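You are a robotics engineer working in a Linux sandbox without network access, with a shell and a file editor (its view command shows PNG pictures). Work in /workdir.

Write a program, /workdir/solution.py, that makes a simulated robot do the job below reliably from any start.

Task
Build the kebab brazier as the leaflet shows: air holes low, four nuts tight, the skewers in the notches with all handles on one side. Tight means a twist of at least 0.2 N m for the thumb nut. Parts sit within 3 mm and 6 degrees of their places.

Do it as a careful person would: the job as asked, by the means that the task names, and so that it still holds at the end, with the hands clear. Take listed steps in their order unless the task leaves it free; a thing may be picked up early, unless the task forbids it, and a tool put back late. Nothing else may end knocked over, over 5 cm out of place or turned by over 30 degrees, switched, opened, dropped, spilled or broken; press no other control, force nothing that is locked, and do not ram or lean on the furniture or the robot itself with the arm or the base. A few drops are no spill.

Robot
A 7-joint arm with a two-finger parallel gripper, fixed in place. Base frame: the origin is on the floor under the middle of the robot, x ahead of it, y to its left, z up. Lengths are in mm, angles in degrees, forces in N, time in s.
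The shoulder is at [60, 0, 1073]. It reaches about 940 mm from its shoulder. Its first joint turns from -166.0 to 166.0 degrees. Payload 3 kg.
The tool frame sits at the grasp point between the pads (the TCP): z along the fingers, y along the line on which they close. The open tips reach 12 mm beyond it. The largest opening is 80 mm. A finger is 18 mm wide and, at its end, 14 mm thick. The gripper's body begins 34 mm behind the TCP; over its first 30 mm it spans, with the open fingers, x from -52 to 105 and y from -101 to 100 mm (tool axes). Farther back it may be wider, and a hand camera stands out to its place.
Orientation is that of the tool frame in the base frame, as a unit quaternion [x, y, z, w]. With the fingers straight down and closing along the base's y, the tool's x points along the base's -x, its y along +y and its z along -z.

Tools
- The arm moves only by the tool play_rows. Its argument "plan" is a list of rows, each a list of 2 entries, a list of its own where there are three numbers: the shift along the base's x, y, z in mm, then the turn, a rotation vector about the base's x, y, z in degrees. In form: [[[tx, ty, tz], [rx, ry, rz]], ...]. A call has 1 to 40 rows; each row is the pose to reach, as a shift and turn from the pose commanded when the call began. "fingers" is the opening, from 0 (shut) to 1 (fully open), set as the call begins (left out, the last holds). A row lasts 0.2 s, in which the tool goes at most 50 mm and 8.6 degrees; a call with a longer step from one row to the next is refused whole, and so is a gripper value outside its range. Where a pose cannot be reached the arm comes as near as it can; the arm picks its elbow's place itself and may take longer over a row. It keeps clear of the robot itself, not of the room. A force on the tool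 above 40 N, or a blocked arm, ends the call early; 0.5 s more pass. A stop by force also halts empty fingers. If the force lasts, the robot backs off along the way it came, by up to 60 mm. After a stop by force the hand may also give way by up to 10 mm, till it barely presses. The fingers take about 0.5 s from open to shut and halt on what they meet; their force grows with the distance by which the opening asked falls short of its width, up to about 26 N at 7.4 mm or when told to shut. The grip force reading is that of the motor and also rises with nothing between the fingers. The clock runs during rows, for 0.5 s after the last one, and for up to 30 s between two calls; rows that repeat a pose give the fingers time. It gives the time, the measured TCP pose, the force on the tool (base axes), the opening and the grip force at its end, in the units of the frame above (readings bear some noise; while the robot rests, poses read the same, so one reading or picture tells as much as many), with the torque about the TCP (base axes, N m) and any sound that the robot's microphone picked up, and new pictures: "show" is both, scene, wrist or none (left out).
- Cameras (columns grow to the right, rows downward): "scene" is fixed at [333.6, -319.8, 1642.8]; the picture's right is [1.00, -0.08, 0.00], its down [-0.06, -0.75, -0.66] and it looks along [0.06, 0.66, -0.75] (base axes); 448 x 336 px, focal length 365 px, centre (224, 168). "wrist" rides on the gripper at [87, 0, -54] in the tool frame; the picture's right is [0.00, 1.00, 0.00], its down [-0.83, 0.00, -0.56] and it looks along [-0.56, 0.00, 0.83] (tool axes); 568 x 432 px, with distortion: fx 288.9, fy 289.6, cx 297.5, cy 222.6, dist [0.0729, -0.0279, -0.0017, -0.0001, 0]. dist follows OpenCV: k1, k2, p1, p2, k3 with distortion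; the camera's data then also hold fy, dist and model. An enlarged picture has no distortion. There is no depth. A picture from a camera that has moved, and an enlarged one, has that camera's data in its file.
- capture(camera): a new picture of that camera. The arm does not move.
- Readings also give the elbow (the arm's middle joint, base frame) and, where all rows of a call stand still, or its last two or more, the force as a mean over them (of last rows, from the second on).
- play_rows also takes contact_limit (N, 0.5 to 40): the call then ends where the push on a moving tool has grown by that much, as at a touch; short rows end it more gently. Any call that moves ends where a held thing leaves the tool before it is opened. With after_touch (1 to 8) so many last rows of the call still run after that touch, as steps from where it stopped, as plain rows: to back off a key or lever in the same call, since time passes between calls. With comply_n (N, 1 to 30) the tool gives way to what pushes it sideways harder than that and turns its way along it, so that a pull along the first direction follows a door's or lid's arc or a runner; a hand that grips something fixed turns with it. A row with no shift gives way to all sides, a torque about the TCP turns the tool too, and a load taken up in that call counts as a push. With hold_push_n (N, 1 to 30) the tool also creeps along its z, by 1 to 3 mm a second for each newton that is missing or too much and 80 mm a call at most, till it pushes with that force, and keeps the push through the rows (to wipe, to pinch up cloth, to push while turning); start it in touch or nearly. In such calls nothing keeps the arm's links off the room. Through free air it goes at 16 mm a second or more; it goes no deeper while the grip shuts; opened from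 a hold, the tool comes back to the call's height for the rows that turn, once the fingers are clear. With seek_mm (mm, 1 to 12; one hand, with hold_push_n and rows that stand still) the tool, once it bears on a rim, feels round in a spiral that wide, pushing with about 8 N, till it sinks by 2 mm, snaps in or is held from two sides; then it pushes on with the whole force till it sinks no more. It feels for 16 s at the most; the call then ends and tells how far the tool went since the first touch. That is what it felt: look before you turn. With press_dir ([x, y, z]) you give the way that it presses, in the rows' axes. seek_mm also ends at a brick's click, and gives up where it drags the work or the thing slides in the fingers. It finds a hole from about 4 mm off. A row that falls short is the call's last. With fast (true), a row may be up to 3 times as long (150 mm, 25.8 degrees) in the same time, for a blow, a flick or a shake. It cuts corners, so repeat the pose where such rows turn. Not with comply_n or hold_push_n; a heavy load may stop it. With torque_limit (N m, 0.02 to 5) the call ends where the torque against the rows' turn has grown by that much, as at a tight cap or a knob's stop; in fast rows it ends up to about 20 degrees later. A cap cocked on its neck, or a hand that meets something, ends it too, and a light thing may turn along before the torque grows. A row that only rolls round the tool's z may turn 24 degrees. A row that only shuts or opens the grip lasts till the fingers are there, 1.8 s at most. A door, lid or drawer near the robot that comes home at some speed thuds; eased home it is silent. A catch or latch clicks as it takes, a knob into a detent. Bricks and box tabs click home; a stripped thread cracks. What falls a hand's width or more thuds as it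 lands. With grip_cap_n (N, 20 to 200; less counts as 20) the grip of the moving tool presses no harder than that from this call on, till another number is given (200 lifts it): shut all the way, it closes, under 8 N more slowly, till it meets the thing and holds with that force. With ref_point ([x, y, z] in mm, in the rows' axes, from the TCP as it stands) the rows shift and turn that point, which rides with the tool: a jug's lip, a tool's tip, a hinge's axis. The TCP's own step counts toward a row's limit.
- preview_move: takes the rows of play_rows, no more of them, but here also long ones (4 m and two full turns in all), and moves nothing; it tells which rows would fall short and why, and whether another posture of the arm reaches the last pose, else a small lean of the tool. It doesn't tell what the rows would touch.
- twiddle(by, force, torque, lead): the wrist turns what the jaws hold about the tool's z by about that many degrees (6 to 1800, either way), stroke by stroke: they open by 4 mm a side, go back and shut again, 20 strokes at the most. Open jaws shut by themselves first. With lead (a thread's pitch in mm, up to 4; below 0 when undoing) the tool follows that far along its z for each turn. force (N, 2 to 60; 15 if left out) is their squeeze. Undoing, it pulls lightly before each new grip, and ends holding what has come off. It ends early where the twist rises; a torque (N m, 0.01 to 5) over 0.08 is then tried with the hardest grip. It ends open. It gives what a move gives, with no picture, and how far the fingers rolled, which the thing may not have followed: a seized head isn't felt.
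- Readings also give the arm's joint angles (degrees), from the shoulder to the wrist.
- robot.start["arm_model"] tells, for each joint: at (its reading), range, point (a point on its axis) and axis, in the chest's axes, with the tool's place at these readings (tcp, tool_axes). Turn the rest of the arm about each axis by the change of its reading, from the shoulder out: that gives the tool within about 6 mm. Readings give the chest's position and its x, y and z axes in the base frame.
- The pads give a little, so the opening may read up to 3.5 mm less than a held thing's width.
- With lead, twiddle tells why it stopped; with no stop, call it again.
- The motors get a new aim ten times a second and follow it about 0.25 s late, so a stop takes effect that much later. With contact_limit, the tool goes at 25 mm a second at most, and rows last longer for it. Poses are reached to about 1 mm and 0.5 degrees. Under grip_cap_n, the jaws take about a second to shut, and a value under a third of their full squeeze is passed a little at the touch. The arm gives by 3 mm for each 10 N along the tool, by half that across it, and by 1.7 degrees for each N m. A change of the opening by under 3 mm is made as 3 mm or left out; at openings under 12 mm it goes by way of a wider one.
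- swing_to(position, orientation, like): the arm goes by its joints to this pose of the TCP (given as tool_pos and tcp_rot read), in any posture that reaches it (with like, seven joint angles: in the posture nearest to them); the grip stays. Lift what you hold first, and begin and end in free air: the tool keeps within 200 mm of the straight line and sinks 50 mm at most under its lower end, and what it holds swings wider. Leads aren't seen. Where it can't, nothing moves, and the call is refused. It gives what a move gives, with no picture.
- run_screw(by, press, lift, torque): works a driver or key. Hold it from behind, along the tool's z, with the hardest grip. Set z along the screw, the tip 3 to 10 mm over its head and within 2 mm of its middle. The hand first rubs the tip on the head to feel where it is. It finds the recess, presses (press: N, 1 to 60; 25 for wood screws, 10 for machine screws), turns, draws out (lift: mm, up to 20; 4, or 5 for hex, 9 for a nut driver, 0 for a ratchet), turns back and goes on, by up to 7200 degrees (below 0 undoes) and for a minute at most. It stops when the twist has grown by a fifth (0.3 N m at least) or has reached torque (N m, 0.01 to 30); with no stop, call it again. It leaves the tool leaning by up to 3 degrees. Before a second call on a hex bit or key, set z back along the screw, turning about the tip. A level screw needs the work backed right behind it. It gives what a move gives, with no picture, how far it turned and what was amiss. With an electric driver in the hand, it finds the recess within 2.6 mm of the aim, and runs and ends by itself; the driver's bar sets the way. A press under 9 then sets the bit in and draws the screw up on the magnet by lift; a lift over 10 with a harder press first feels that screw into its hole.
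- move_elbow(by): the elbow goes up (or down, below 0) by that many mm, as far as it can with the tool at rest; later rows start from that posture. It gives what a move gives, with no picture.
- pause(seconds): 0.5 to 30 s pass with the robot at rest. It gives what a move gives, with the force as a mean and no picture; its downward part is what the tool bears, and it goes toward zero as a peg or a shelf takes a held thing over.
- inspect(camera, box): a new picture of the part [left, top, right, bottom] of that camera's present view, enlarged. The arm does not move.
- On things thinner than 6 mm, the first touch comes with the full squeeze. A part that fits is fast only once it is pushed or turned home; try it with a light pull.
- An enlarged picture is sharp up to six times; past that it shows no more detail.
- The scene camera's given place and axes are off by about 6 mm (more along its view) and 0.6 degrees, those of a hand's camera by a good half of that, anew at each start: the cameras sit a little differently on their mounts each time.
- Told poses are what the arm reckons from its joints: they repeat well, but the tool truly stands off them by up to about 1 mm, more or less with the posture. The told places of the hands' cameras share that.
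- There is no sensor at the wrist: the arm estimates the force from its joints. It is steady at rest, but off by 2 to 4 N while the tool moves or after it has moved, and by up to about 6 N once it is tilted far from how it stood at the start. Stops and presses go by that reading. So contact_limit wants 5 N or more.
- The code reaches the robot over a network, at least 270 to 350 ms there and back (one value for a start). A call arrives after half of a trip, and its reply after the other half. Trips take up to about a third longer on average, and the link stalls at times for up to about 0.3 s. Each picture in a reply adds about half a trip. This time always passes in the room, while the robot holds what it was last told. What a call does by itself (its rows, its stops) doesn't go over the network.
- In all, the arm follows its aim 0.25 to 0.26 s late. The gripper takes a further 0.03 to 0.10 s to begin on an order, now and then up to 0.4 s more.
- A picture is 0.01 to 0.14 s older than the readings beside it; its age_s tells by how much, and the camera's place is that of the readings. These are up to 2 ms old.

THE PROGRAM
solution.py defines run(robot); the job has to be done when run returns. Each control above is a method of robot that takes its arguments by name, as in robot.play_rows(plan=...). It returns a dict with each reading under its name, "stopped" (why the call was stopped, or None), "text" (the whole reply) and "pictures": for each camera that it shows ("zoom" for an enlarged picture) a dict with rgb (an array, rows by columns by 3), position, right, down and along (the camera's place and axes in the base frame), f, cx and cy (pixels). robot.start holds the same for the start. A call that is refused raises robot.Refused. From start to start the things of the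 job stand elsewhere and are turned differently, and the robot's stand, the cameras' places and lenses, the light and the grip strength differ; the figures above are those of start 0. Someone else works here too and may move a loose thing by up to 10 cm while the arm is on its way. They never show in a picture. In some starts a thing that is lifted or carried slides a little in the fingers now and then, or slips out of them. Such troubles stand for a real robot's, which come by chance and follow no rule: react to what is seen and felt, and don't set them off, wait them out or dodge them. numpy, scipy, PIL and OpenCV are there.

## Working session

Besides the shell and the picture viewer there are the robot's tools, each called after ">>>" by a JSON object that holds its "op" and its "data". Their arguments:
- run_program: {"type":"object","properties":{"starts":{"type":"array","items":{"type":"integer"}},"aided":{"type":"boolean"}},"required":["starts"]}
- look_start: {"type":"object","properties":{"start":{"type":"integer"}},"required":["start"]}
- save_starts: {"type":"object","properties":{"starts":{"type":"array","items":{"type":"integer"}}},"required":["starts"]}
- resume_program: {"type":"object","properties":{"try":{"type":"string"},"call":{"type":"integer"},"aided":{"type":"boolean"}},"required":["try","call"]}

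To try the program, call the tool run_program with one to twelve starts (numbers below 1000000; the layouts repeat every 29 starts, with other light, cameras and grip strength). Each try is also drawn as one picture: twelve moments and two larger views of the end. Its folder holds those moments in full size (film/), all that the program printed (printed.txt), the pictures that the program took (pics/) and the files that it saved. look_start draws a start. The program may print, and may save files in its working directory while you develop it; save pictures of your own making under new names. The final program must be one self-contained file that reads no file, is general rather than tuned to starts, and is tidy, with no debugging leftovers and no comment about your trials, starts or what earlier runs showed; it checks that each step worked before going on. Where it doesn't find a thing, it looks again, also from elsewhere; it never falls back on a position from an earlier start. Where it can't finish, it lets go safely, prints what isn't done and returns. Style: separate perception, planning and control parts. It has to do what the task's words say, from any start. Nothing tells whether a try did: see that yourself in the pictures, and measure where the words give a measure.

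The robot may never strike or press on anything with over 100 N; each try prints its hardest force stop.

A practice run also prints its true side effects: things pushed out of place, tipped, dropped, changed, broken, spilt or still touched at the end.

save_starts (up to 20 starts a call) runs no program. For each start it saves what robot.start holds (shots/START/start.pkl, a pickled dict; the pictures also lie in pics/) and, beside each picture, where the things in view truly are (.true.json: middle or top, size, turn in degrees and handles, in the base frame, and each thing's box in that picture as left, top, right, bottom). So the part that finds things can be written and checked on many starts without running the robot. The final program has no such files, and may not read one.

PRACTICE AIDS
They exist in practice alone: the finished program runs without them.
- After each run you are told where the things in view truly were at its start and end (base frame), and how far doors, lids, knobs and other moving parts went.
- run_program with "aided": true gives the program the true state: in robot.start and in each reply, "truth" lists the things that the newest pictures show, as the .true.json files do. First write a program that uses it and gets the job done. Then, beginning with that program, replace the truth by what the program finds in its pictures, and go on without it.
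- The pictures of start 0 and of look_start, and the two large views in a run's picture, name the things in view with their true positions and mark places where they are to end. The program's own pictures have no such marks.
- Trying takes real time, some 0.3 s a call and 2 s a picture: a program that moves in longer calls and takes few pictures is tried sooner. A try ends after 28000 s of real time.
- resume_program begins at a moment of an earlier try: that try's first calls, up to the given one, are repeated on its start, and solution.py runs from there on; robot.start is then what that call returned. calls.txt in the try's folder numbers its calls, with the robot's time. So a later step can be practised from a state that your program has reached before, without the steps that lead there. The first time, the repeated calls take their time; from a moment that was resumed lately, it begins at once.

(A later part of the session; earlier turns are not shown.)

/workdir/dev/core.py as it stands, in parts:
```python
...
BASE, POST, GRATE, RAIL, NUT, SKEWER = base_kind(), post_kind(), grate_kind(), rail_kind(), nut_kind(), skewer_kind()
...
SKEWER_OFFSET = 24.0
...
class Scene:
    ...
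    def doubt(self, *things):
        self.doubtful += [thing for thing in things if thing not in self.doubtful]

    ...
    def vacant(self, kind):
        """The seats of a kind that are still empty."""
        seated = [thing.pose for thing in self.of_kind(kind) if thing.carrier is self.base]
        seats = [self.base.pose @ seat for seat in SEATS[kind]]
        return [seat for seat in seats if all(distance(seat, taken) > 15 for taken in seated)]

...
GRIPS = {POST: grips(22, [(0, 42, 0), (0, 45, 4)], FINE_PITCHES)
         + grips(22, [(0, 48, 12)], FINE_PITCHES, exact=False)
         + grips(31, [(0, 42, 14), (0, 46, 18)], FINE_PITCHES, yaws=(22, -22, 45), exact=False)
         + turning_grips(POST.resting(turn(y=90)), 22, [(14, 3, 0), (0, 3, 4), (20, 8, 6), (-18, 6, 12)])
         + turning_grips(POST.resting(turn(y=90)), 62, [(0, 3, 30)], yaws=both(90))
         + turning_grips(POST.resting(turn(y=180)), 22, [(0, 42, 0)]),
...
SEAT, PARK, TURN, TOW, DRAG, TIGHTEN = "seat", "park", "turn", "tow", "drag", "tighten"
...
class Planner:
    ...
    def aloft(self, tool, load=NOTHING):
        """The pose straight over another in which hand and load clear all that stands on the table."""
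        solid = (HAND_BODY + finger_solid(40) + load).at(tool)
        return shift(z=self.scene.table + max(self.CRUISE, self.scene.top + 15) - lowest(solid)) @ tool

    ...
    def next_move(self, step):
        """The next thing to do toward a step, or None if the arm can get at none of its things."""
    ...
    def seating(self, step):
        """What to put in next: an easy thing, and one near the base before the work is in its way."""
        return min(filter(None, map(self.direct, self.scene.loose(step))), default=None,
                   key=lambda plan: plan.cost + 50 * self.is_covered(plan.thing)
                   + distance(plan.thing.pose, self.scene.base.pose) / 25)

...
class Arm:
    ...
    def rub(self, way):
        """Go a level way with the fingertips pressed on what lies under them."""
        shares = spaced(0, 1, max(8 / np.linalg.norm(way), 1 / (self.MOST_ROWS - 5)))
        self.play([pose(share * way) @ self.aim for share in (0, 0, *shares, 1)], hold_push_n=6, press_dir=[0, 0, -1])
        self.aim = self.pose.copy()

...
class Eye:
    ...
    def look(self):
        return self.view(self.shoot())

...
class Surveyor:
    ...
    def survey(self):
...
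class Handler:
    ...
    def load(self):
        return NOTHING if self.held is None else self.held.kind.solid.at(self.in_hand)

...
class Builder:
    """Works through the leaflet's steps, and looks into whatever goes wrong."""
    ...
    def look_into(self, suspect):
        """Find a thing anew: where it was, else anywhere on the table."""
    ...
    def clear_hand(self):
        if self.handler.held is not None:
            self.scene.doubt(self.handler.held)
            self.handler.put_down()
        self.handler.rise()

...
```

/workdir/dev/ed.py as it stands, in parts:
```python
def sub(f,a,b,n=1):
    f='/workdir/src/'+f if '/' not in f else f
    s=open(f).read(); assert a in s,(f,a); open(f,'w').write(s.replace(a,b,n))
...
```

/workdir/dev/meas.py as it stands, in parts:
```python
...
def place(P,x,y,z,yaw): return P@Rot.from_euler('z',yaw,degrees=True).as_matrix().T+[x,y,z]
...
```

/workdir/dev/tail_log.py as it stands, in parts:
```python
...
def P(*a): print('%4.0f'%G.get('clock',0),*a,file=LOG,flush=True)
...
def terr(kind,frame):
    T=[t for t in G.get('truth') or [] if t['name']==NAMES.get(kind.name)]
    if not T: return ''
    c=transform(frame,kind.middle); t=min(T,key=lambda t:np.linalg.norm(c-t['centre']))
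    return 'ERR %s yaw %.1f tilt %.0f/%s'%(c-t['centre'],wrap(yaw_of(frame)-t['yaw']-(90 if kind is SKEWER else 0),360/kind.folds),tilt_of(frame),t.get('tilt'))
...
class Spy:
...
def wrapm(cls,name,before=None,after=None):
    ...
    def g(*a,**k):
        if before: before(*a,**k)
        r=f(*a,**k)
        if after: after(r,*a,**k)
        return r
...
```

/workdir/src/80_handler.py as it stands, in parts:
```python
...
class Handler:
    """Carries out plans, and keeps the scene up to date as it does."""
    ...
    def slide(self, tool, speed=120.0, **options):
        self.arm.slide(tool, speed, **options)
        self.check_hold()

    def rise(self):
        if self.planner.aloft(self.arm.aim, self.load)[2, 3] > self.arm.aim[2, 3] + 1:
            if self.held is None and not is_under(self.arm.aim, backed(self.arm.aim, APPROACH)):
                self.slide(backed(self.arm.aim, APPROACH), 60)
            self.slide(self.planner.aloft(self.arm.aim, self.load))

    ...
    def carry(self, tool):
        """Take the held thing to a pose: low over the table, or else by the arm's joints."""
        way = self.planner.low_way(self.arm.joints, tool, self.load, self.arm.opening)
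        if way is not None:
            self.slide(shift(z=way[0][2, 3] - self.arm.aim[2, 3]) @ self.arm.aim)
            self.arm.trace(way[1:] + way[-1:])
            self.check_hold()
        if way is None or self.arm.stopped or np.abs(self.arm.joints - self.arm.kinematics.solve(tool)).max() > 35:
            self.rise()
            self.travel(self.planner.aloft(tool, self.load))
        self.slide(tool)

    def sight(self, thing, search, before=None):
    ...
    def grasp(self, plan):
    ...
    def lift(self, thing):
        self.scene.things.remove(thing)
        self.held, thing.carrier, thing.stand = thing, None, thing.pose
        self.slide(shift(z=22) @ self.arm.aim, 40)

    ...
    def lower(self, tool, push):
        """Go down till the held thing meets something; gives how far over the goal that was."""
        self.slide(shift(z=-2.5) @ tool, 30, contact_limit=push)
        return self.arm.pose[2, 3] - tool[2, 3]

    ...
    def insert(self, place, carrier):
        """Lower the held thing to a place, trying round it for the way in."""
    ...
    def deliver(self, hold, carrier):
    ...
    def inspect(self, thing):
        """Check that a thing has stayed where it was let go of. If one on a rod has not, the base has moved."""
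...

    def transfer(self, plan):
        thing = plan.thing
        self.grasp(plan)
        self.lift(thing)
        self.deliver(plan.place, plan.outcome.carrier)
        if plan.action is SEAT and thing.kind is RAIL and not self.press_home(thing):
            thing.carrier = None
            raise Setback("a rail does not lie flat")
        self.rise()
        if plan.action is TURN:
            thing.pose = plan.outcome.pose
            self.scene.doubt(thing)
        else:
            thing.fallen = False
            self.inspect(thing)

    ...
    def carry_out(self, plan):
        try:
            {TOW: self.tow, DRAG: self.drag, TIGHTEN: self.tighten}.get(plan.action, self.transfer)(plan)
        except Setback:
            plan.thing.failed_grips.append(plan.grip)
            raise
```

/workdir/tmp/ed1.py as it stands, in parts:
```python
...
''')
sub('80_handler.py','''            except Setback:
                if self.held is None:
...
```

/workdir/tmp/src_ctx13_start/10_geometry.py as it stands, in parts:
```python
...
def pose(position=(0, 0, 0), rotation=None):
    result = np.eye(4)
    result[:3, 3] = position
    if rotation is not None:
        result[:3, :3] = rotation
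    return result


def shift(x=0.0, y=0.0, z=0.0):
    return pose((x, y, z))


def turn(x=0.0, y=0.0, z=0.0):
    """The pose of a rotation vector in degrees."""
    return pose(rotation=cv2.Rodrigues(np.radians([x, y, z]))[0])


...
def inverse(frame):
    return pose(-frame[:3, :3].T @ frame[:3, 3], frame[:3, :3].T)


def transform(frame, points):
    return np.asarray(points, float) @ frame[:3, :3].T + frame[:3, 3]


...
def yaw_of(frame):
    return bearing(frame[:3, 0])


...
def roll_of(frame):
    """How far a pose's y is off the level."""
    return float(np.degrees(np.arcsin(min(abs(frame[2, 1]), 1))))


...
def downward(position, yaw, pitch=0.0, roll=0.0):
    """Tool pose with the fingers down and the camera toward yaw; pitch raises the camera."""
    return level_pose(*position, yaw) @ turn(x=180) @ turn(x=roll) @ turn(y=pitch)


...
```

```bash
cd /workdir && python3 - <<'E'
import pickle,glob,collections
c=collections.Counter()
for f in sorted(glob.glob('runs/018_*/survey.pkl')+glob.glob('runs/019_*/survey.pkl')):
    st=pickle.load(open(f,'rb'))['start']
    print(f[5:16],[(round(t['centre'][2]),t.get('tilt')) for t in st.get('truth',[]) if t['name']=='short skewer'])
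E
cat dev/tail_notight.py dev/tail_dragtest.py
```

```text
018_start0/ [(764, 7), (746, 2), (764, 0), (764, 0), (764, 0)]
018_start1/ [(766, 9), (764, 0), (764, 0), (746, 2), (764, 0)]
018_start2/ [(746, 2), (746, 2), (764, 0), (764, 0), (764, 0)]
018_start3/ [(746, 2), (746, 2), (764, 0), (764, 0), (764, 0)]
018_start4/ [(764, 0), (764, 0), (746, 2), (760, 6), (764, 0)]
018_start5/ [(764, 0), (746, 15), (764, 0), (764, 0), (746, 15)]
018_start6/ [(764, 0), (746, 2), (764, 0), (764, 0), (746, 2)]
018_start7/ [(764, 0), (746, 2), (764, 0), (766, 9), (764, 0)]
018_start8/ [(764, 0), (764, 0), (746, 2), (764, 0), (764, 0)]
018_start9/ [(764, 0), (764, 0), (764, 0), (764, 0), (746, 15)]
019_start10 [(766, 9), (764, 0), (746, 2), (746, 15), (764, 0)]
019_start11 [(764, 0), (764, 0), (746, 15), (764, 0), (764, 0)]
019_start12 [(764, 0), (764, 0), (764, 0), (746, 2), (746, 15)]
019_start13 [(764, 0), (746, 2), (764, 0), (764, 0), (746, 2)]
019_start14 [(765, 8), (764, 0), (764, 0), (764, 0), (746, 15)]
019_start15 [(764, 0), (764, 0), (764, 0), (764, 0), (746, 15)]
019_start16 [(764, 0), (764, 0), (764, 0), (768, 10), (746, 15)]
019_start17 [(764, 0), (764, 0), (746, 15), (764, 0), (764, 0)]
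019_start18 [(764, 0), (764, 0), (764, 0), (764, 0), (746, 15)]
019_start19 [(764, 0), (764, 0), (764, 0), (764, 0), (746, 2)]
def _tighten(self,plan): plan.thing.tight=True
Handler.tighten=_tighten
def settle_all(b):
    while b.scene.doubtful:
        b.look_into(b.scene.doubtful[0]); del b.scene.doubtful[0]
def do_drag(b,t,least=60):
    plan=first(p for p in b.planner.drags(t) if distance(p.pick.tool,p.place.tool)>least)
    if plan is None: P('NO DRAG',t.kind.name); return
    a=t.centre; b.handler.carry_out(plan); want=plan.outcome.centre; settle_all(b)
    P('DRAGGED',t.kind.name,'want',want-a,'got',t.centre-a,'turned %.0f'%wrap(yaw_of(t.pose)-yaw_of(plan.outcome.pose),180),'tilt %.0f'%tilt_of(t.pose))
wrapm(Arm,'rub',after=lambda r,a,w:P('  rub',w,np.array(G['rep']['wrist_force']),'z %.1f'%(a.pose[2,3]-740),a.stopped))
def build(b):
    sc,pl,h=b.scene,b.planner,b.handler
    def attempt(f):
        try: f()
        except Setback as s: P('SETBACK',s); sc.doubt(*s.suspects); b.clear_hand(); settle_all(b)
    def rail():
        for t in sc.loose(RAIL)[:1]: do_drag(b,t)
    def nut():
        t=min(sc.loose(NUT),key=lambda t:t.centre[1]); ar=Obstacles(sc)
        picks=sorted(((g,p) for g in GRIPS[NUT] for p in [pl.pick(t,g,ar)] if p),key=lambda e:e[0].cost+e[1].cost)
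        h.carry_out(pl.halting(t,picks,HALTS[NUT][2],NOTHING)); settle_all(b); do_drag(b,t,40); do_drag(b,t,40)
    def plate(kind):
        p=min(filter(None,map(pl.direct,sc.loose(kind))),key=lambda p:p.cost); t=p.thing
        spot=next(pl.berths(t,HALTS[kind][2].release))
        h.grasp(p); h.lift(t)
        tool=min((tw@shift(0,-30,6)@turn(x=-14)@p.grip.tool for tw in [spot,spot@turn(z=180)]),key=lambda x:pl.strain(x) if pl.strain(x) is not None else 99)
        h.carry(tool); h.release(70); h.rise(); t.fallen=True; sc.doubt(t); settle_all(b); do_drag(b,t)
    for f in (rail,nut,lambda:plate(LONG_PLATE),lambda:plate(SHORT_PLATE)): attempt(f)
Builder.build=build
```

```bash
cd /workdir && grep -n "def spaced" -A4 src/10_geometry.py; grep -n "def downward" -A6 src/10_geometry.py; grep -n "def yaw_of" -A5 src/10_geometry.py; python3 - <<'E'
import sys; sys.path.insert(0,'dev')
from ed import *
sub('80_handler.py','''    def transfer(self, plan):''','''    def roll_flat(self, skewer):
        """Rub the fingertips across the blade of a skewer that has fallen; it may be wedged on edge in its notches."""
        tool = downward(transform(skewer.pose, (SKEWER_OFFSET, 0, 14.5)), yaw_of(self.arm.aim))
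        self.slide(self.planner.aloft(tool), opening=0)
        self.slide(shift(z=12) @ tool)
        self.lower(tool, 6)
        self.arm.rub(5 * skewer.pose[:3, 1])
        self.rise()

    def transfer(self, plan):''')
sub('80_handler.py','''        self.rise()
        if plan.action is TURN:''','''        self.rise()
        if plan.action is SEAT and thing.kind is SKEWER and thing.fallen:
            self.roll_flat(thing)
        if plan.action is TURN:''')
E
cat > dev/tail_rolltest.py <<'E'
wrapm(Arm,'rub',after=lambda r,a,w:P('  rub',w,np.array(G['rep']['wrist_force']),'z %.1f'%(a.pose[2,3]-740),a.stopped))
_rf=Handler.roll_flat
def _roll_flat(h,t):
    h.eye.look(); P('BEFORE',terr(SKEWER,t.pose)); _rf(h,t); h.eye.look(); P('AFTER',terr(SKEWER,t.pose))
Handler.roll_flat=_roll_flat
def build(b):
    sc,pl,h=b.scene,b.planner,b.handler
    def go(kind):
        for _ in range(10):
            while sc.doubtful: b.look_into(sc.doubtful[0]); del sc.doubtful[0]
            if not sc.vacant(kind): return
            try: b.clear_hand(); h.carry_out(pl.seating(kind) or pl.next_move(kind))
            except Setback as s: P('SETBACK',s); sc.doubt(*s.suspects)
    go(POST); go(RAIL)
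    full=GRIPS[SKEWER]
    for want in (45,40,48,36,45):
        GRIPS[SKEWER]=[g for g in full if g.width>10 and abs(roll_of(g.tool)-20)<2]
        p=pl.seating(SKEWER); GRIPS[SKEWER]=full
        if p is None: P('no rolled grip'); p=pl.seating(SKEWER); want=20
        try:
            h.grasp(p); h.lift(p.thing); t=p.thing; t.fallen=True
            way=min((1,-1),key=lambda s:roll_of(p.place.frame@turn(x=s*want)@p.grip.tool))
            h.in_hand=h.in_hand@turn(x=-way*want); tool=p.place.frame@inverse(h.in_hand); P('roll',roll_of(tool))
            h.deliver(p.place._replace(tool=tool),sc.base); h.rise(); h.roll_flat(t); h.inspect(t)
        except Setback as s: P('SETBACK',s); sc.doubt(*s.suspects); b.clear_hand()
        while sc.doubtful: b.look_into(sc.doubtful[0]); del sc.doubtful[0]
Builder.build=build
E
python3 dev/build.py dev/tail_log.py dev/tail_rolltest.py
```

```text
124:def spaced(low, high, step):
125-    return np.linspace(low, high, int(np.ceil(abs(high - low) / step - 1e-6)) + 1)
126-
127-
128-class Solid:
100:def downward(position, yaw, pitch=0.0, roll=0.0):
101-    """Tool pose with the fingers down and the camera toward yaw; pitch raises the camera."""
102-    return level_pose(*position, yaw) @ turn(x=180) @ turn(x=roll) @ turn(y=pitch)
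103-
104-
105-def box(xs, ys, zs):
106-    return np.array([(x, y, z) for x in xs for y in ys for z in zs], float)
70:def yaw_of(frame):
71-    return bearing(frame[:3, 0])
72-
73-
74-def tilt_of(frame):
75-    return float(np.degrees(np.arccos(np.clip(frame[2, 2], -1, 1))))
built 2932 lines
```

>>> {"op": "run_program", "data": {"starts": [145,148,152,155], "aided": true}}

```text
start 145: the program ran to its end; ended at 697 s after 372 calls; force stops 0; side effects: none; picture: runs/050_start145/film.png
truly, at the start (base frame, mm): corner post middle [287.0, 336.0, 771.0], turned -158.0 degrees; corner post middle [423.0, 654.0, 771.0], turned -127.0 degrees; corner post middle [183.0, 349.0, 771.0], turned -143.0 degrees; corner post middle [464.0, 529.0, 771.0], turned 22.0 degrees; long plate middle [212.0, 778.0, 775.0], turned -50.0 degrees; short plate middle [139.0, 800.0, 775.0], turned -50.0 degrees; notched rail middle [4.0, 521.0, 749.0], turned -48.0 degrees; long plate middle [244.0, 805.0, 775.0], turned -50.0 degrees; short plate middle [222.0, 702.0, 775.0], turned -50.0 degrees; notched rail middle [51.0, 549.0, 749.0], turned -47.0 degrees; coal grate middle [103.0, 623.0, 766.0], turned -36.0 degrees; short skewer middle [498.0, 275.0, 764.0], turned -46.0 degrees; short skewer middle [696.0, 111.0, 746.0], turned -28.0 degrees; short skewer middle [592.0, 257.0, 764.0], turned -47.0 degrees; short skewer middle [623.0, 225.0, 764.0], turned -47.0 degrees; short skewer middle [653.0, 193.0, 764.0], turned -47.0 degrees
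truly, at the end (base frame, mm): corner post middle [423.0, 331.0, 789.0], turned -135.0 degrees; corner post middle [338.0, 572.0, 789.0], turned 135.0 degrees; corner post middle [261.0, 494.0, 789.0], turned -135.0 degrees; corner post middle [501.0, 408.0, 789.0], turned 45.0 degrees; long plate middle [212.0, 778.0, 775.0], turned -50.0 degrees; short plate middle [139.0, 800.0, 775.0], turned -50.0 degrees; notched rail middle [419.0, 491.0, 829.0], turned -45.0 degrees; long plate middle [244.0, 805.0, 775.0], turned -50.0 degrees; short plate middle [222.0, 702.0, 775.0], turned -50.0 degrees; notched rail middle [342.0, 412.0, 829.0], turned -45.0 degrees; coal grate middle [103.0, 623.0, 766.0], turned -36.0 degrees; short skewer middle [498.0, 275.0, 764.0], turned -46.0 degrees; short skewer middle [696.0, 111.0, 746.0], turned -28.0 degrees; short skewer middle [310.0, 489.0, 829.0], turned -45.0 degrees; short skewer middle [418.0, 382.0, 829.0], turned -133.0 degrees; short skewer middle [364.0, 435.0, 829.0], turned -44.0 degrees

start 148: the program ran to its end; ended at 702 s after 378 calls; force stops 0; side effects: none; picture: runs/050_start148/film.png
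truly, at the start (base frame, mm): corner post middle [105.0, 503.0, 771.0], turned 134.0 degrees; corner post middle [385.0, 354.0, 771.0], turned 38.0 degrees; corner post middle [531.0, 155.0, 771.0], turned -106.0 degrees; corner post middle [393.0, 430.0, 771.0], turned 93.0 degrees; long plate middle [359.0, 748.0, 775.0], turned -53.0 degrees; short plate middle [287.0, 773.0, 775.0], turned -53.0 degrees; notched rail middle [123.0, 553.0, 749.0], turned -42.0 degrees; long plate middle [392.0, 773.0, 775.0], turned -53.0 degrees; short plate middle [364.0, 672.0, 775.0], turned -53.0 degrees; notched rail middle [222.0, 529.0, 749.0], turned -49.0 degrees; coal grate middle [300.0, 612.0, 766.0], turned 131.0 degrees; short skewer middle [792.0, 83.0, 746.0], turned 124.0 degrees; short skewer middle [613.0, 294.0, 746.0], turned -34.0 degrees; short skewer middle [770.0, 315.0, 764.0], turned -53.0 degrees; short skewer middle [756.0, 198.0, 764.0], turned -45.0 degrees; short skewer middle [787.0, 167.0, 764.0], turned -45.0 degrees
truly, at the end (base frame, mm): corner post middle [401.0, 494.0, 789.0], turned 44.0 degrees; corner post middle [480.0, 570.0, 789.0], turned 44.0 degrees; corner post middle [563.0, 329.0, 789.0], turned -45.0 degrees; corner post middle [641.0, 407.0, 789.0], turned 134.0 degrees; long plate middle [359.0, 748.0, 775.0], turned -53.0 degrees; short plate middle [287.0, 773.0, 775.0], turned -53.0 degrees; notched rail middle [481.0, 412.0, 829.0], turned -46.0 degrees; long plate middle [392.0, 773.0, 775.0], turned -53.0 degrees; short plate middle [364.0, 672.0, 775.0], turned -53.0 degrees; notched rail middle [560.0, 489.0, 829.0], turned -46.0 degrees; coal grate middle [300.0, 612.0, 766.0], turned 131.0 degrees; short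 skewer middle [792.0, 83.0, 746.0], turned 124.0 degrees; short skewer middle [613.0, 294.0, 746.0], turned -34.0 degrees; short skewer middle [450.0, 489.0, 829.0], turned -46.0 degrees; short skewer middle [557.0, 382.0, 829.0], turned -135.0 degrees; short skewer middle [502.0, 438.0, 834.0], turned -41.0 degrees

start 152: the program ran to its end; ended at 655 s after 352 calls; force stops 0; side effects: none; picture: runs/050_start152/film.png
truly, at the start (base frame, mm): corner post middle [122.0, 743.0, 771.0], turned -62.0 degrees; corner post middle [444.0, 221.0, 771.0], turned 30.0 degrees; corner post middle [409.0, 351.0, 771.0], turned -118.0 degrees; corner post middle [490.0, 254.0, 771.0], turned 102.0 degrees; long plate middle [371.0, 701.0, 775.0], turned -55.0 degrees; short plate middle [300.0, 729.0, 775.0], turned -55.0 degrees; notched rail middle [102.0, 535.0, 749.0], turned 138.0 degrees; long plate middle [405.0, 725.0, 775.0], turned -55.0 degrees; short plate middle [374.0, 624.0, 775.0], turned -55.0 degrees; notched rail middle [165.0, 565.0, 749.0], turned -49.0 degrees; coal grate middle [253.0, 611.0, 766.0], turned -42.0 degrees; short skewer middle [719.0, 311.0, 764.0], turned -52.0 degrees; short skewer middle [865.0, 128.0, 746.0], turned -41.0 degrees; short skewer middle [774.0, 243.0, 764.0], turned -52.0 degrees; short skewer middle [803.0, 308.0, 766.0], turned 127.0 degrees; short skewer middle [844.0, 221.0, 764.0], turned 122.0 degrees
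truly, at the end (base frame, mm): corner post middle [564.0, 331.0, 789.0], turned -135.0 degrees; corner post middle [642.0, 409.0, 789.0], turned -45.0 degrees; corner post middle [479.0, 572.0, 789.0], turned -45.0 degrees; corner post middle [402.0, 494.0, 789.0], turned 45.0 degrees; long plate middle [371.0, 701.0, 775.0], turned -55.0 degrees; short plate middle [300.0, 729.0, 775.0], turned -55.0 degrees; notched rail middle [560.0, 490.0, 829.0], turned 135.0 degrees; long plate middle [405.0, 725.0, 775.0], turned -55.0 degrees; short plate middle [374.0, 624.0, 775.0], turned -55.0 degrees; notched rail middle [483.0, 413.0, 829.0], turned -45.0 degrees; coal grate middle [253.0, 611.0, 766.0], turned -42.0 degrees; short skewer middle [506.0, 437.0, 829.0], turned -45.0 degrees; short skewer middle [477.0, 462.0, 829.0], turned -45.0 degrees; short skewer middle [452.0, 490.0, 829.0], turned -136.0 degrees; short skewer middle [531.0, 408.0, 829.0], turned -45.0 degrees; short skewer middle [844.0, 221.0, 764.0], turned 122.0 degrees

start 155: the program ran to its end; ended at 664 s after 368 calls; force stops 0; side effects: none; picture: runs/050_start155/film.png
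truly, at the start (base frame, mm): corner post middle [457.0, 560.0, 771.0], turned 115.0 degrees; corner post middle [656.0, 512.0, 771.0], turned -118.0 degrees; corner post middle [502.0, 288.0, 771.0], turned -165.0 degrees; corner post middle [680.0, 473.0, 771.0], turned 61.0 degrees; long plate middle [386.0, 709.0, 775.0], turned -50.0 degrees; short plate middle [313.0, 731.0, 775.0], turned -50.0 degrees; notched rail middle [273.0, 383.0, 749.0], turned 139.0 degrees; long plate middle [418.0, 736.0, 775.0], turned -50.0 degrees; short plate middle [395.0, 633.0, 775.0], turned -50.0 degrees; notched rail middle [227.0, 510.0, 749.0], turned -45.0 degrees; coal grate middle [285.0, 559.0, 766.0], turned -49.0 degrees; short skewer middle [850.0, 217.0, 766.0], turned 144.0 degrees; short skewer middle [740.0, 224.0, 764.0], turned -41.0 degrees; short skewer middle [792.0, 13.0, 746.0], turned 131.0 degrees; short skewer middle [639.0, 260.0, 746.0], turned -49.0 degrees; short skewer middle [840.0, 138.0, 764.0], turned -41.0 degrees
truly, at the end (base frame, mm): corner post middle [515.0, 537.0, 789.0], turned -45.0 degrees; corner post middle [437.0, 459.0, 789.0], turned 135.0 degrees; corner post middle [600.0, 296.0, 789.0], turned -135.0 degrees; corner post middle [678.0, 374.0, 789.0], turned -45.0 degrees; long plate middle [386.0, 709.0, 775.0], turned -50.0 degrees; short plate middle [313.0, 731.0, 775.0], turned -50.0 degrees; notched rail middle [596.0, 456.0, 829.0], turned 135.0 degrees; long plate middle [418.0, 736.0, 775.0], turned -50.0 degrees; short plate middle [395.0, 633.0, 775.0], turned -50.0 degrees; notched rail middle [519.0, 377.0, 829.0], turned -45.0 degrees; coal grate middle [285.0, 559.0, 766.0], turned -49.0 degrees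; short skewer middle [850.0, 217.0, 766.0], turned 144.0 degrees; short skewer middle [489.0, 455.0, 829.0], turned -45.0 degrees; short skewer middle [792.0, 13.0, 746.0], turned 131.0 degrees; short skewer middle [515.0, 428.0, 829.0], turned -44.0 degrees; short skewer middle [541.0, 400.0, 829.0], turned -137.0 degrees
```

```bash
cd /workdir; for d in runs/050_*; do echo == $d; awk '/roll |no rolled/{p=1} p' $d/out.txt | grep "roll\|BEFORE\|AFTER\|rub\|lower\|SETBACK\|STOP\|FOUND" | cut -c1-130; done
```

```text
== runs/050_start145
 373 roll 24.999999999999993
 388   lower 6 gap 1.2 F [-0.9  1.   3.5] o 14.8 stopped in row 7: the force on
 393 BEFORE ERR [-1.1  0.  -3.2] yaw -2.1 tilt 0/43
 399   lower 6 gap 0.7 F [-1.5  1.7  1.5] o 0.0 stopped in row 4: the force on
 401   rub [-3.5  3.5  0. ] [-0.9 -2.4  5.2] z 103.8 None
 402 AFTER ERR [-0.1 -1.  -0.2] yaw -1.1 tilt 0/0
 419 roll 19.999999999999982
 434   lower 6 gap 1.2 F [ 1.2  3.5 -0.1] o 14.8 stopped in row 7: the force on
 439 BEFORE ERR [-0.3 -1.2 -0.2] yaw 0.0 tilt 0/0
 444   lower 6 gap 0.6 F [-0.1  2.8  1.9] o 0.0 stopped in row 4: the force on
 446   rub [-3.5  3.5  0. ] [ 1.9 -1.3  4.5] z 104.0 None
 448 AFTER ERR [-0.3 -3.2 -0.2] yaw 0.0 tilt 0/0
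 471   FOUND skewer [ -2. -21.  89.] tilt 0 None ERR [-0.1 -0.  -0.1] yaw -0.0 tilt 0/0
 490 roll 27.999999999999982
 504   lower 6 gap 6.1 F [ 0.7  3.2 -1.2] o 14.8 stopped in row 6: the force on
 506   lower 11 gap 2.0 F [1.6 1.4 4.4] o 14.8 stopped in row 3: the force on
 511 BEFORE ERR [ 0.2 -1.  -3.2] yaw 2.1 tilt 0/49
 517   lower 6 gap 2.6 F [-0.7  1.9  2.5] o 0.0 stopped in row 4: the force on
 518   rub [-3.5  3.5  0. ] [ 1.5 -0.6  5.2] z 104.0 None
 520 AFTER ERR [ 0.2 -2.  -0.2] yaw 89.1 tilt 0/90
 543   FOUND skewer [ 76. -24.  89.] tilt 0 base ERR [ 0.1 -2.  -0.2] yaw 88.9 tilt 0/90
 543   FOUND nut [ 101. -139.   13.] tilt 0 None 
 543   FOUND nut [ 164. -138.   13.] tilt 0 None 
 543   FOUND skewer [ -6. -21.  93.] tilt 5 None ERR [-0.8 -0.3 -1.2] yaw 0.2 tilt 5/5
 570 roll 15.999999999999991
 572 SETBACK there is no free way for the arm
 577   lower 8 gap 59.3 F [3.6 1.5 1.9] o 15.0 stopped in row 15: the force o
 604   FOUND skewer [ -6. -28.  93.] tilt 5 None ERR [-0.4 -0.1 -0.7] yaw 0.6 tilt 5/5
 604   FOUND nut [ 101. -139.   13.] tilt 0 None 
 627 roll 24.999999999999986
 653   lower 6 gap 5.3 F [-0.8  0.1 -0.7] o 15.1 stopped in row 6: the force on
 654   lower 11 gap -0.8 F [-3.4  3.3  5. ] o 15.1 
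 660 BEFORE ERR [-0.5 -0.7 -0.2] yaw -1.0 tilt 0/0
 667   lower 6 gap 10.0 F [0.3 1.5 4.3] o 0.0 stopped in row 3: the force on
 669   rub [-3.5  3.5  0. ] [2.1 0.5 4.9] z 113.2 None
 672 AFTER ERR [-0.5 -0.7 -0.2] yaw -1.0 tilt 0/0
 696   FOUND skewer [ -0. -24.  89.] tilt 0 base ERR [-0.8 -1.1 -0.2] yaw -1.0 tilt 0/0
== runs/050_start148
 363 roll 25.0
 376   lower 6 gap 1.9 F [-1.5 -2.1  1.6] o 14.8 stopped in row 7: the force on
 381 BEFORE ERR [-0.5  0.4 -1.5] yaw -1.4 tilt 0/44
 387   lower 6 gap 2.7 F [ 0.  -0.1 -0.1] o 0.0 stopped in row 4: the force on
 389   rub [-3.5  3.6  0. ] [ 2.1 -1.2  3.4] z 104.6 None
 390 AFTER ERR [-0.5 -0.6  0.5] yaw -0.4 tilt 0/0
 414   FOUND skewer [-76. -24.  89.] tilt 0 base ERR [-0.4 -0.9  0.5] yaw -0.4 tilt 0/0
 435 roll 19.99999999999999
 448   lower 6 gap 2.0 F [-2.1  0.4  3. ] o 14.8 stopped in row 7: the force on
 453 BEFORE ERR [-0.4 -1.5 -2.5] yaw 1.5 tilt 0/38
 459   lower 6 gap 0.5 F [ 0.6  1.4 -0.7] o 0.0 stopped in row 4: the force on
 461   rub [-3.5  3.6  0. ] [ 3.9 -1.5  5.9] z 104.4 None
 463 AFTER ERR [-0.4 -3.5  0.5] yaw 0.5 tilt 0/0
 486   FOUND skewer [ -2. -20.  89.] tilt 0 None ERR [ 0.2 -0.   0.5] yaw 0.4 tilt 0/0
 506 roll 27.999999999999993
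 519   lower 6 gap 4.1 F [-1.5  0.8 -0.7] o 14.8 stopped in row 6: the force on
 524 BEFORE ERR [-0.2 -2.  -3.5] yaw 0.6 tilt 0/48
 530   lower 6 gap 0.6 F [-0.4 -0.2  4.9] o 0.0 
 532   rub [-3.5  3.6  0. ] [ 0.6 -1.9  5.6] z 104.6 None
 533 AFTER ERR [-0.2 -3.   0.5] yaw 39.6 tilt 0/90
 556   FOUND skewer [ 74. -21.  89.] tilt 0 None ERR [-0.1  0.   1. ] yaw 39.8 tilt 0/90
 556   FOUND nut [  58. -176.   24.] tilt 168 None 
 556   FOUND skewer [ -4. -22.  93.] tilt 5 None ERR [-0.1 -0.4 -0.3] yaw 0.2 tilt 5/5
 581 roll 15.999999999999995
 593   lower 6 gap 1.1 F [-1.8 -0.7  0.9] o 14.8 stopped in row 7: the force on
 598 BEFORE ERR [ 0.2 -2.4 -0.5] yaw 179.5 tilt 0/120
 604   lower 6 gap 1.9 F [ 0.1  0.  -1.6] o 0.0 stopped in row 4: the force on
 606   rub [-3.5  3.6  0. ] [ 1.1 -3.5  5.2] z 104.7 None
 607 AFTER ERR [ 0.2 -3.4  0.5] yaw 83.5 tilt 0/90
 630   FOUND skewer [ 74. -21.  89.] tilt 0 None ERR [0.  0.4 0.9] yaw 83.6 tilt 0/90
 630   FOUND nut [  58. -176.   24.] tilt 168 None 
 652 roll 24.99999999999999
 664   lower 6 gap 1.1 F [ 0.9 -0.9  1.3] o 14.8 stopped in row 7: the force on
 670 BEFORE ERR [ 0.5 -0.7 -1.5] yaw 178.5 tilt 0/132
 675   lower 6 gap 0.7 F [-1.5 -0.6  0.7] o 0.0 stopped in row 4: the force on
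 677   rub [-3.5  3.6  0. ] [ 3.1 -5.8  5.8] z 104.4 None
 678 AFTER ERR [ 0.5 -2.7  0.5] yaw 89.5 tilt 0/90
 702   FOUND skewer [ 74. -21.  89.] tilt 0 None ERR [0.8 0.3 1. ] yaw 89.5 tilt 0/90
 702   FOUND nut [ 147. -204.   13.] tilt 0 None 
 702   FOUND nut [  58. -176.   24.] tilt 168 None 
== runs/050_start152
 353 roll 24.999999999999986
 368   lower 6 gap 2.6 F [-1.7 -2.   4. ] o 14.7 stopped in row 7: the force on
 373 BEFORE ERR [-0.3 -1.  -2. ] yaw 2.0 tilt 0/45
 379   lower 6 gap 2.9 F [ 0.3 -1.2  1.3] o 0.0 stopped in row 4: the force on
 381   rub [-3.5  3.5  0. ] [ 3.8 -1.1  4.8] z 104.3 None
 383 AFTER ERR [-0.3 -2.  -0. ] yaw 97.0 tilt 0/90
 407   FOUND skewer [-76. -24.  89.] tilt 0 base ERR [-1.  -2.6 -0. ] yaw 97.0 tilt 0/90
 407   FOUND nut [ -77. -174.   13.] tilt 0 None 
 431 roll 19.999999999999982
 444   lower 6 gap 1.1 F [-0.3 -4.4  0.9] o 14.7 stopped in row 7: the force on
 450 BEFORE ERR [-0.6 -0.7 -2. ] yaw 1.0 tilt 0/36
 456   lower 6 gap 0.9 F [ 0.3 -1.7 -0.3] o 0.0 stopped in row 4: the force on
 458   rub [-3.5  3.5  0. ] [ 3.  -3.6  6.8] z 104.2 None
 459 AFTER ERR [-0.6 -2.7 -0. ] yaw 0.0 tilt 0/0
 459 no rolled grip
 474 roll 19.999999999999982
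 491   lower 6 gap 0.9 F [-0.8 -1.9  2.9] o 14.7 stopped in row 7: the force on
 496 BEFORE ERR [-0.5 -0.8 -0. ] yaw -0.1 tilt 0/0
 502   lower 6 gap 0.8 F [0.5 0.  0.6] o 0.0 stopped in row 4: the force on
 504   rub [-3.5  3.5  0. ] [ 1.9 -3.5  5.4] z 104.4 None
 505 AFTER ERR [-0.5 -2.8 -0. ] yaw -0.1 tilt 0/0
 530   FOUND skewer [-39. -21.  90.] tilt 0 None ERR [ 0.1 -0.4  0.9] yaw -0.4 tilt 0/0
 530   FOUND nut [ -77. -174.   13.] tilt 0 None 
 530 no rolled grip
 556 roll 19.999999999999982
 567   lower 6 gap 1.5 F [ 1.  -0.3 -0.3] o 4.2 stopped in row 7: the force on
 572 BEFORE ERR [ 2.   0.7 -0. ] yaw 1.0 tilt 0/0
 578   lower 6 gap 1.0 F [ 0.1 -1.3  0.9] o 0.0 stopped in row 4: the force on
 580   rub [-3.5  3.5  0. ] [ 1.3 -4.   6. ] z 104.2 None
 581 AFTER ERR [ 1.  -1.3 -0. ] yaw 0.0 tilt 0/0
 581 no rolled grip
 598 roll 19.999999999999982
 619   lower 6 gap 0.8 F [ 0.5 -1.9 -0.2] o 4.2 stopped in row 7: the force on
 624 BEFORE ERR [ 0.7 -0.1 -0. ] yaw 1.0 tilt 0/0
 630   lower 6 gap 1.0 F [-0.2 -1.7  0.8] o 0.0 stopped in row 4: the force on
 632   rub [-3.5  3.5  0. ] [ 3.1 -3.9  5.1] z 104.3 None
 633 AFTER ERR [ 0.7 -1.1 -0. ] yaw 0.0 tilt 0/0
 655   FOUND skewer [ 38. -24.  89.] tilt 0 base ERR [ 0.8 -1.  -0. ] yaw 0.0 tilt 0/0
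== runs/050_start155
 354 roll 25.000000000000004
 367   lower 6 gap 4.2 F [-0.6  2.1  2.3] o 14.8 stopped in row 6: the force on
 372 BEFORE ERR [ 1.  -1.3 -0.2] yaw -0.9 tilt 0/0
 377   lower 6 gap 0.5 F [-0.1  0.8  5.7] o 0.0 
 379   rub [-3.5  3.5  0. ] [ 1.8 -1.7  6.9] z 104.0 None
 381 AFTER ERR [ 1.  -2.3 -0.2] yaw -0.9 tilt 0/0
 404   FOUND skewer [-76. -24.  89.] tilt 0 base ERR [ 0.8 -2.6 -0.2] yaw -1.0 tilt 0/0
 423 roll 19.999999999999993
 437   lower 6 gap 2.0 F [ 1.8 -0.9  2.6] o 14.8 stopped in row 7: the force on
 442 BEFORE ERR [ 0.6 -1.3 -1.2] yaw 0.0 tilt 0/32
 448   lower 6 gap 0.8 F [ 0.9 -0.5  0.4] o 0.0 stopped in row 4: the force on
 449   rub [-3.5  3.5  0. ] [ 2.4 -2.6  7.2] z 103.9 None
 451 AFTER ERR [ 0.6 -3.3 -0.2] yaw 0.0 tilt 0/0
 474   FOUND skewer [ -2. -22.  89.] tilt 0 None ERR [ 0.7 -0.7 -0.5] yaw 0.1 tilt 0/0
 493 roll 27.999999999999996
 507   lower 6 gap 0.8 F [1.6 0.9 3.1] o 14.4 stopped in row 7: the force on
 512 BEFORE ERR [ 1.7 -1.2 -2.2] yaw 1.0 tilt 0/46
 517   lower 6 gap 3.8 F [-0.6 -0.1  2.4] o 0.0 stopped in row 3: the force on
 519   rub [-3.5  3.5  0. ] [-0.6 -0.3  2.7] z 104.0 None
 521 AFTER ERR [ 1.7 -2.2 -0.2] yaw 91.0 tilt 0/90
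 544   FOUND skewer [ -0. -24.  89.] tilt 0 base ERR [ 1.4 -2.4 -0.2] yaw 90.9 tilt 0/90
 544   FOUND skewer [-81. -22.  92.] tilt 5 None ERR [ 0.6  0.  -2.6] yaw 0.4 tilt 5/5
 569 roll 16.0
 582   lower 6 gap -0.5 F [-0.2  1.3  0.9] o 14.4 stopped in row 7: the force on
 587 BEFORE ERR [-0.2 -1.6 -0.2] yaw -1.1 tilt 0/0
 593   lower 6 gap 0.7 F [ 0.8 -0.4  3.5] o 0.0 stopped in row 4: the force on
 595   rub [-3.5  3.5  0. ] [ 0.9 -2.1  6.9] z 104.0 None
 596 AFTER ERR [-0.2 -2.6 -0.2] yaw -1.1 tilt 0/0
 596 no rolled grip
 614 roll 19.999999999999993
 626   lower 6 gap 0.6 F [0.8 0.7 1.8] o 14.4 stopped in row 7: the force on
 631 BEFORE ERR [-0.4 -0.5 -0.2] yaw -1.1 tilt 0/0
 637   lower 6 gap 0.8 F [1.1 0.6 1.4] o 0.0 stopped in row 4: the force on
 639   rub [-3.5  3.5  0. ] [ 4.2 -2.2  6.3] z 104.0 None
 640 AFTER ERR [-0.4 -2.5 -0.2] yaw -1.1 tilt 0/0
 664   FOUND skewer [-39. -22.  89.] tilt 0 None ERR [ 0.7 -0.2 -0.1] yaw -0.2 tilt 0/0
```

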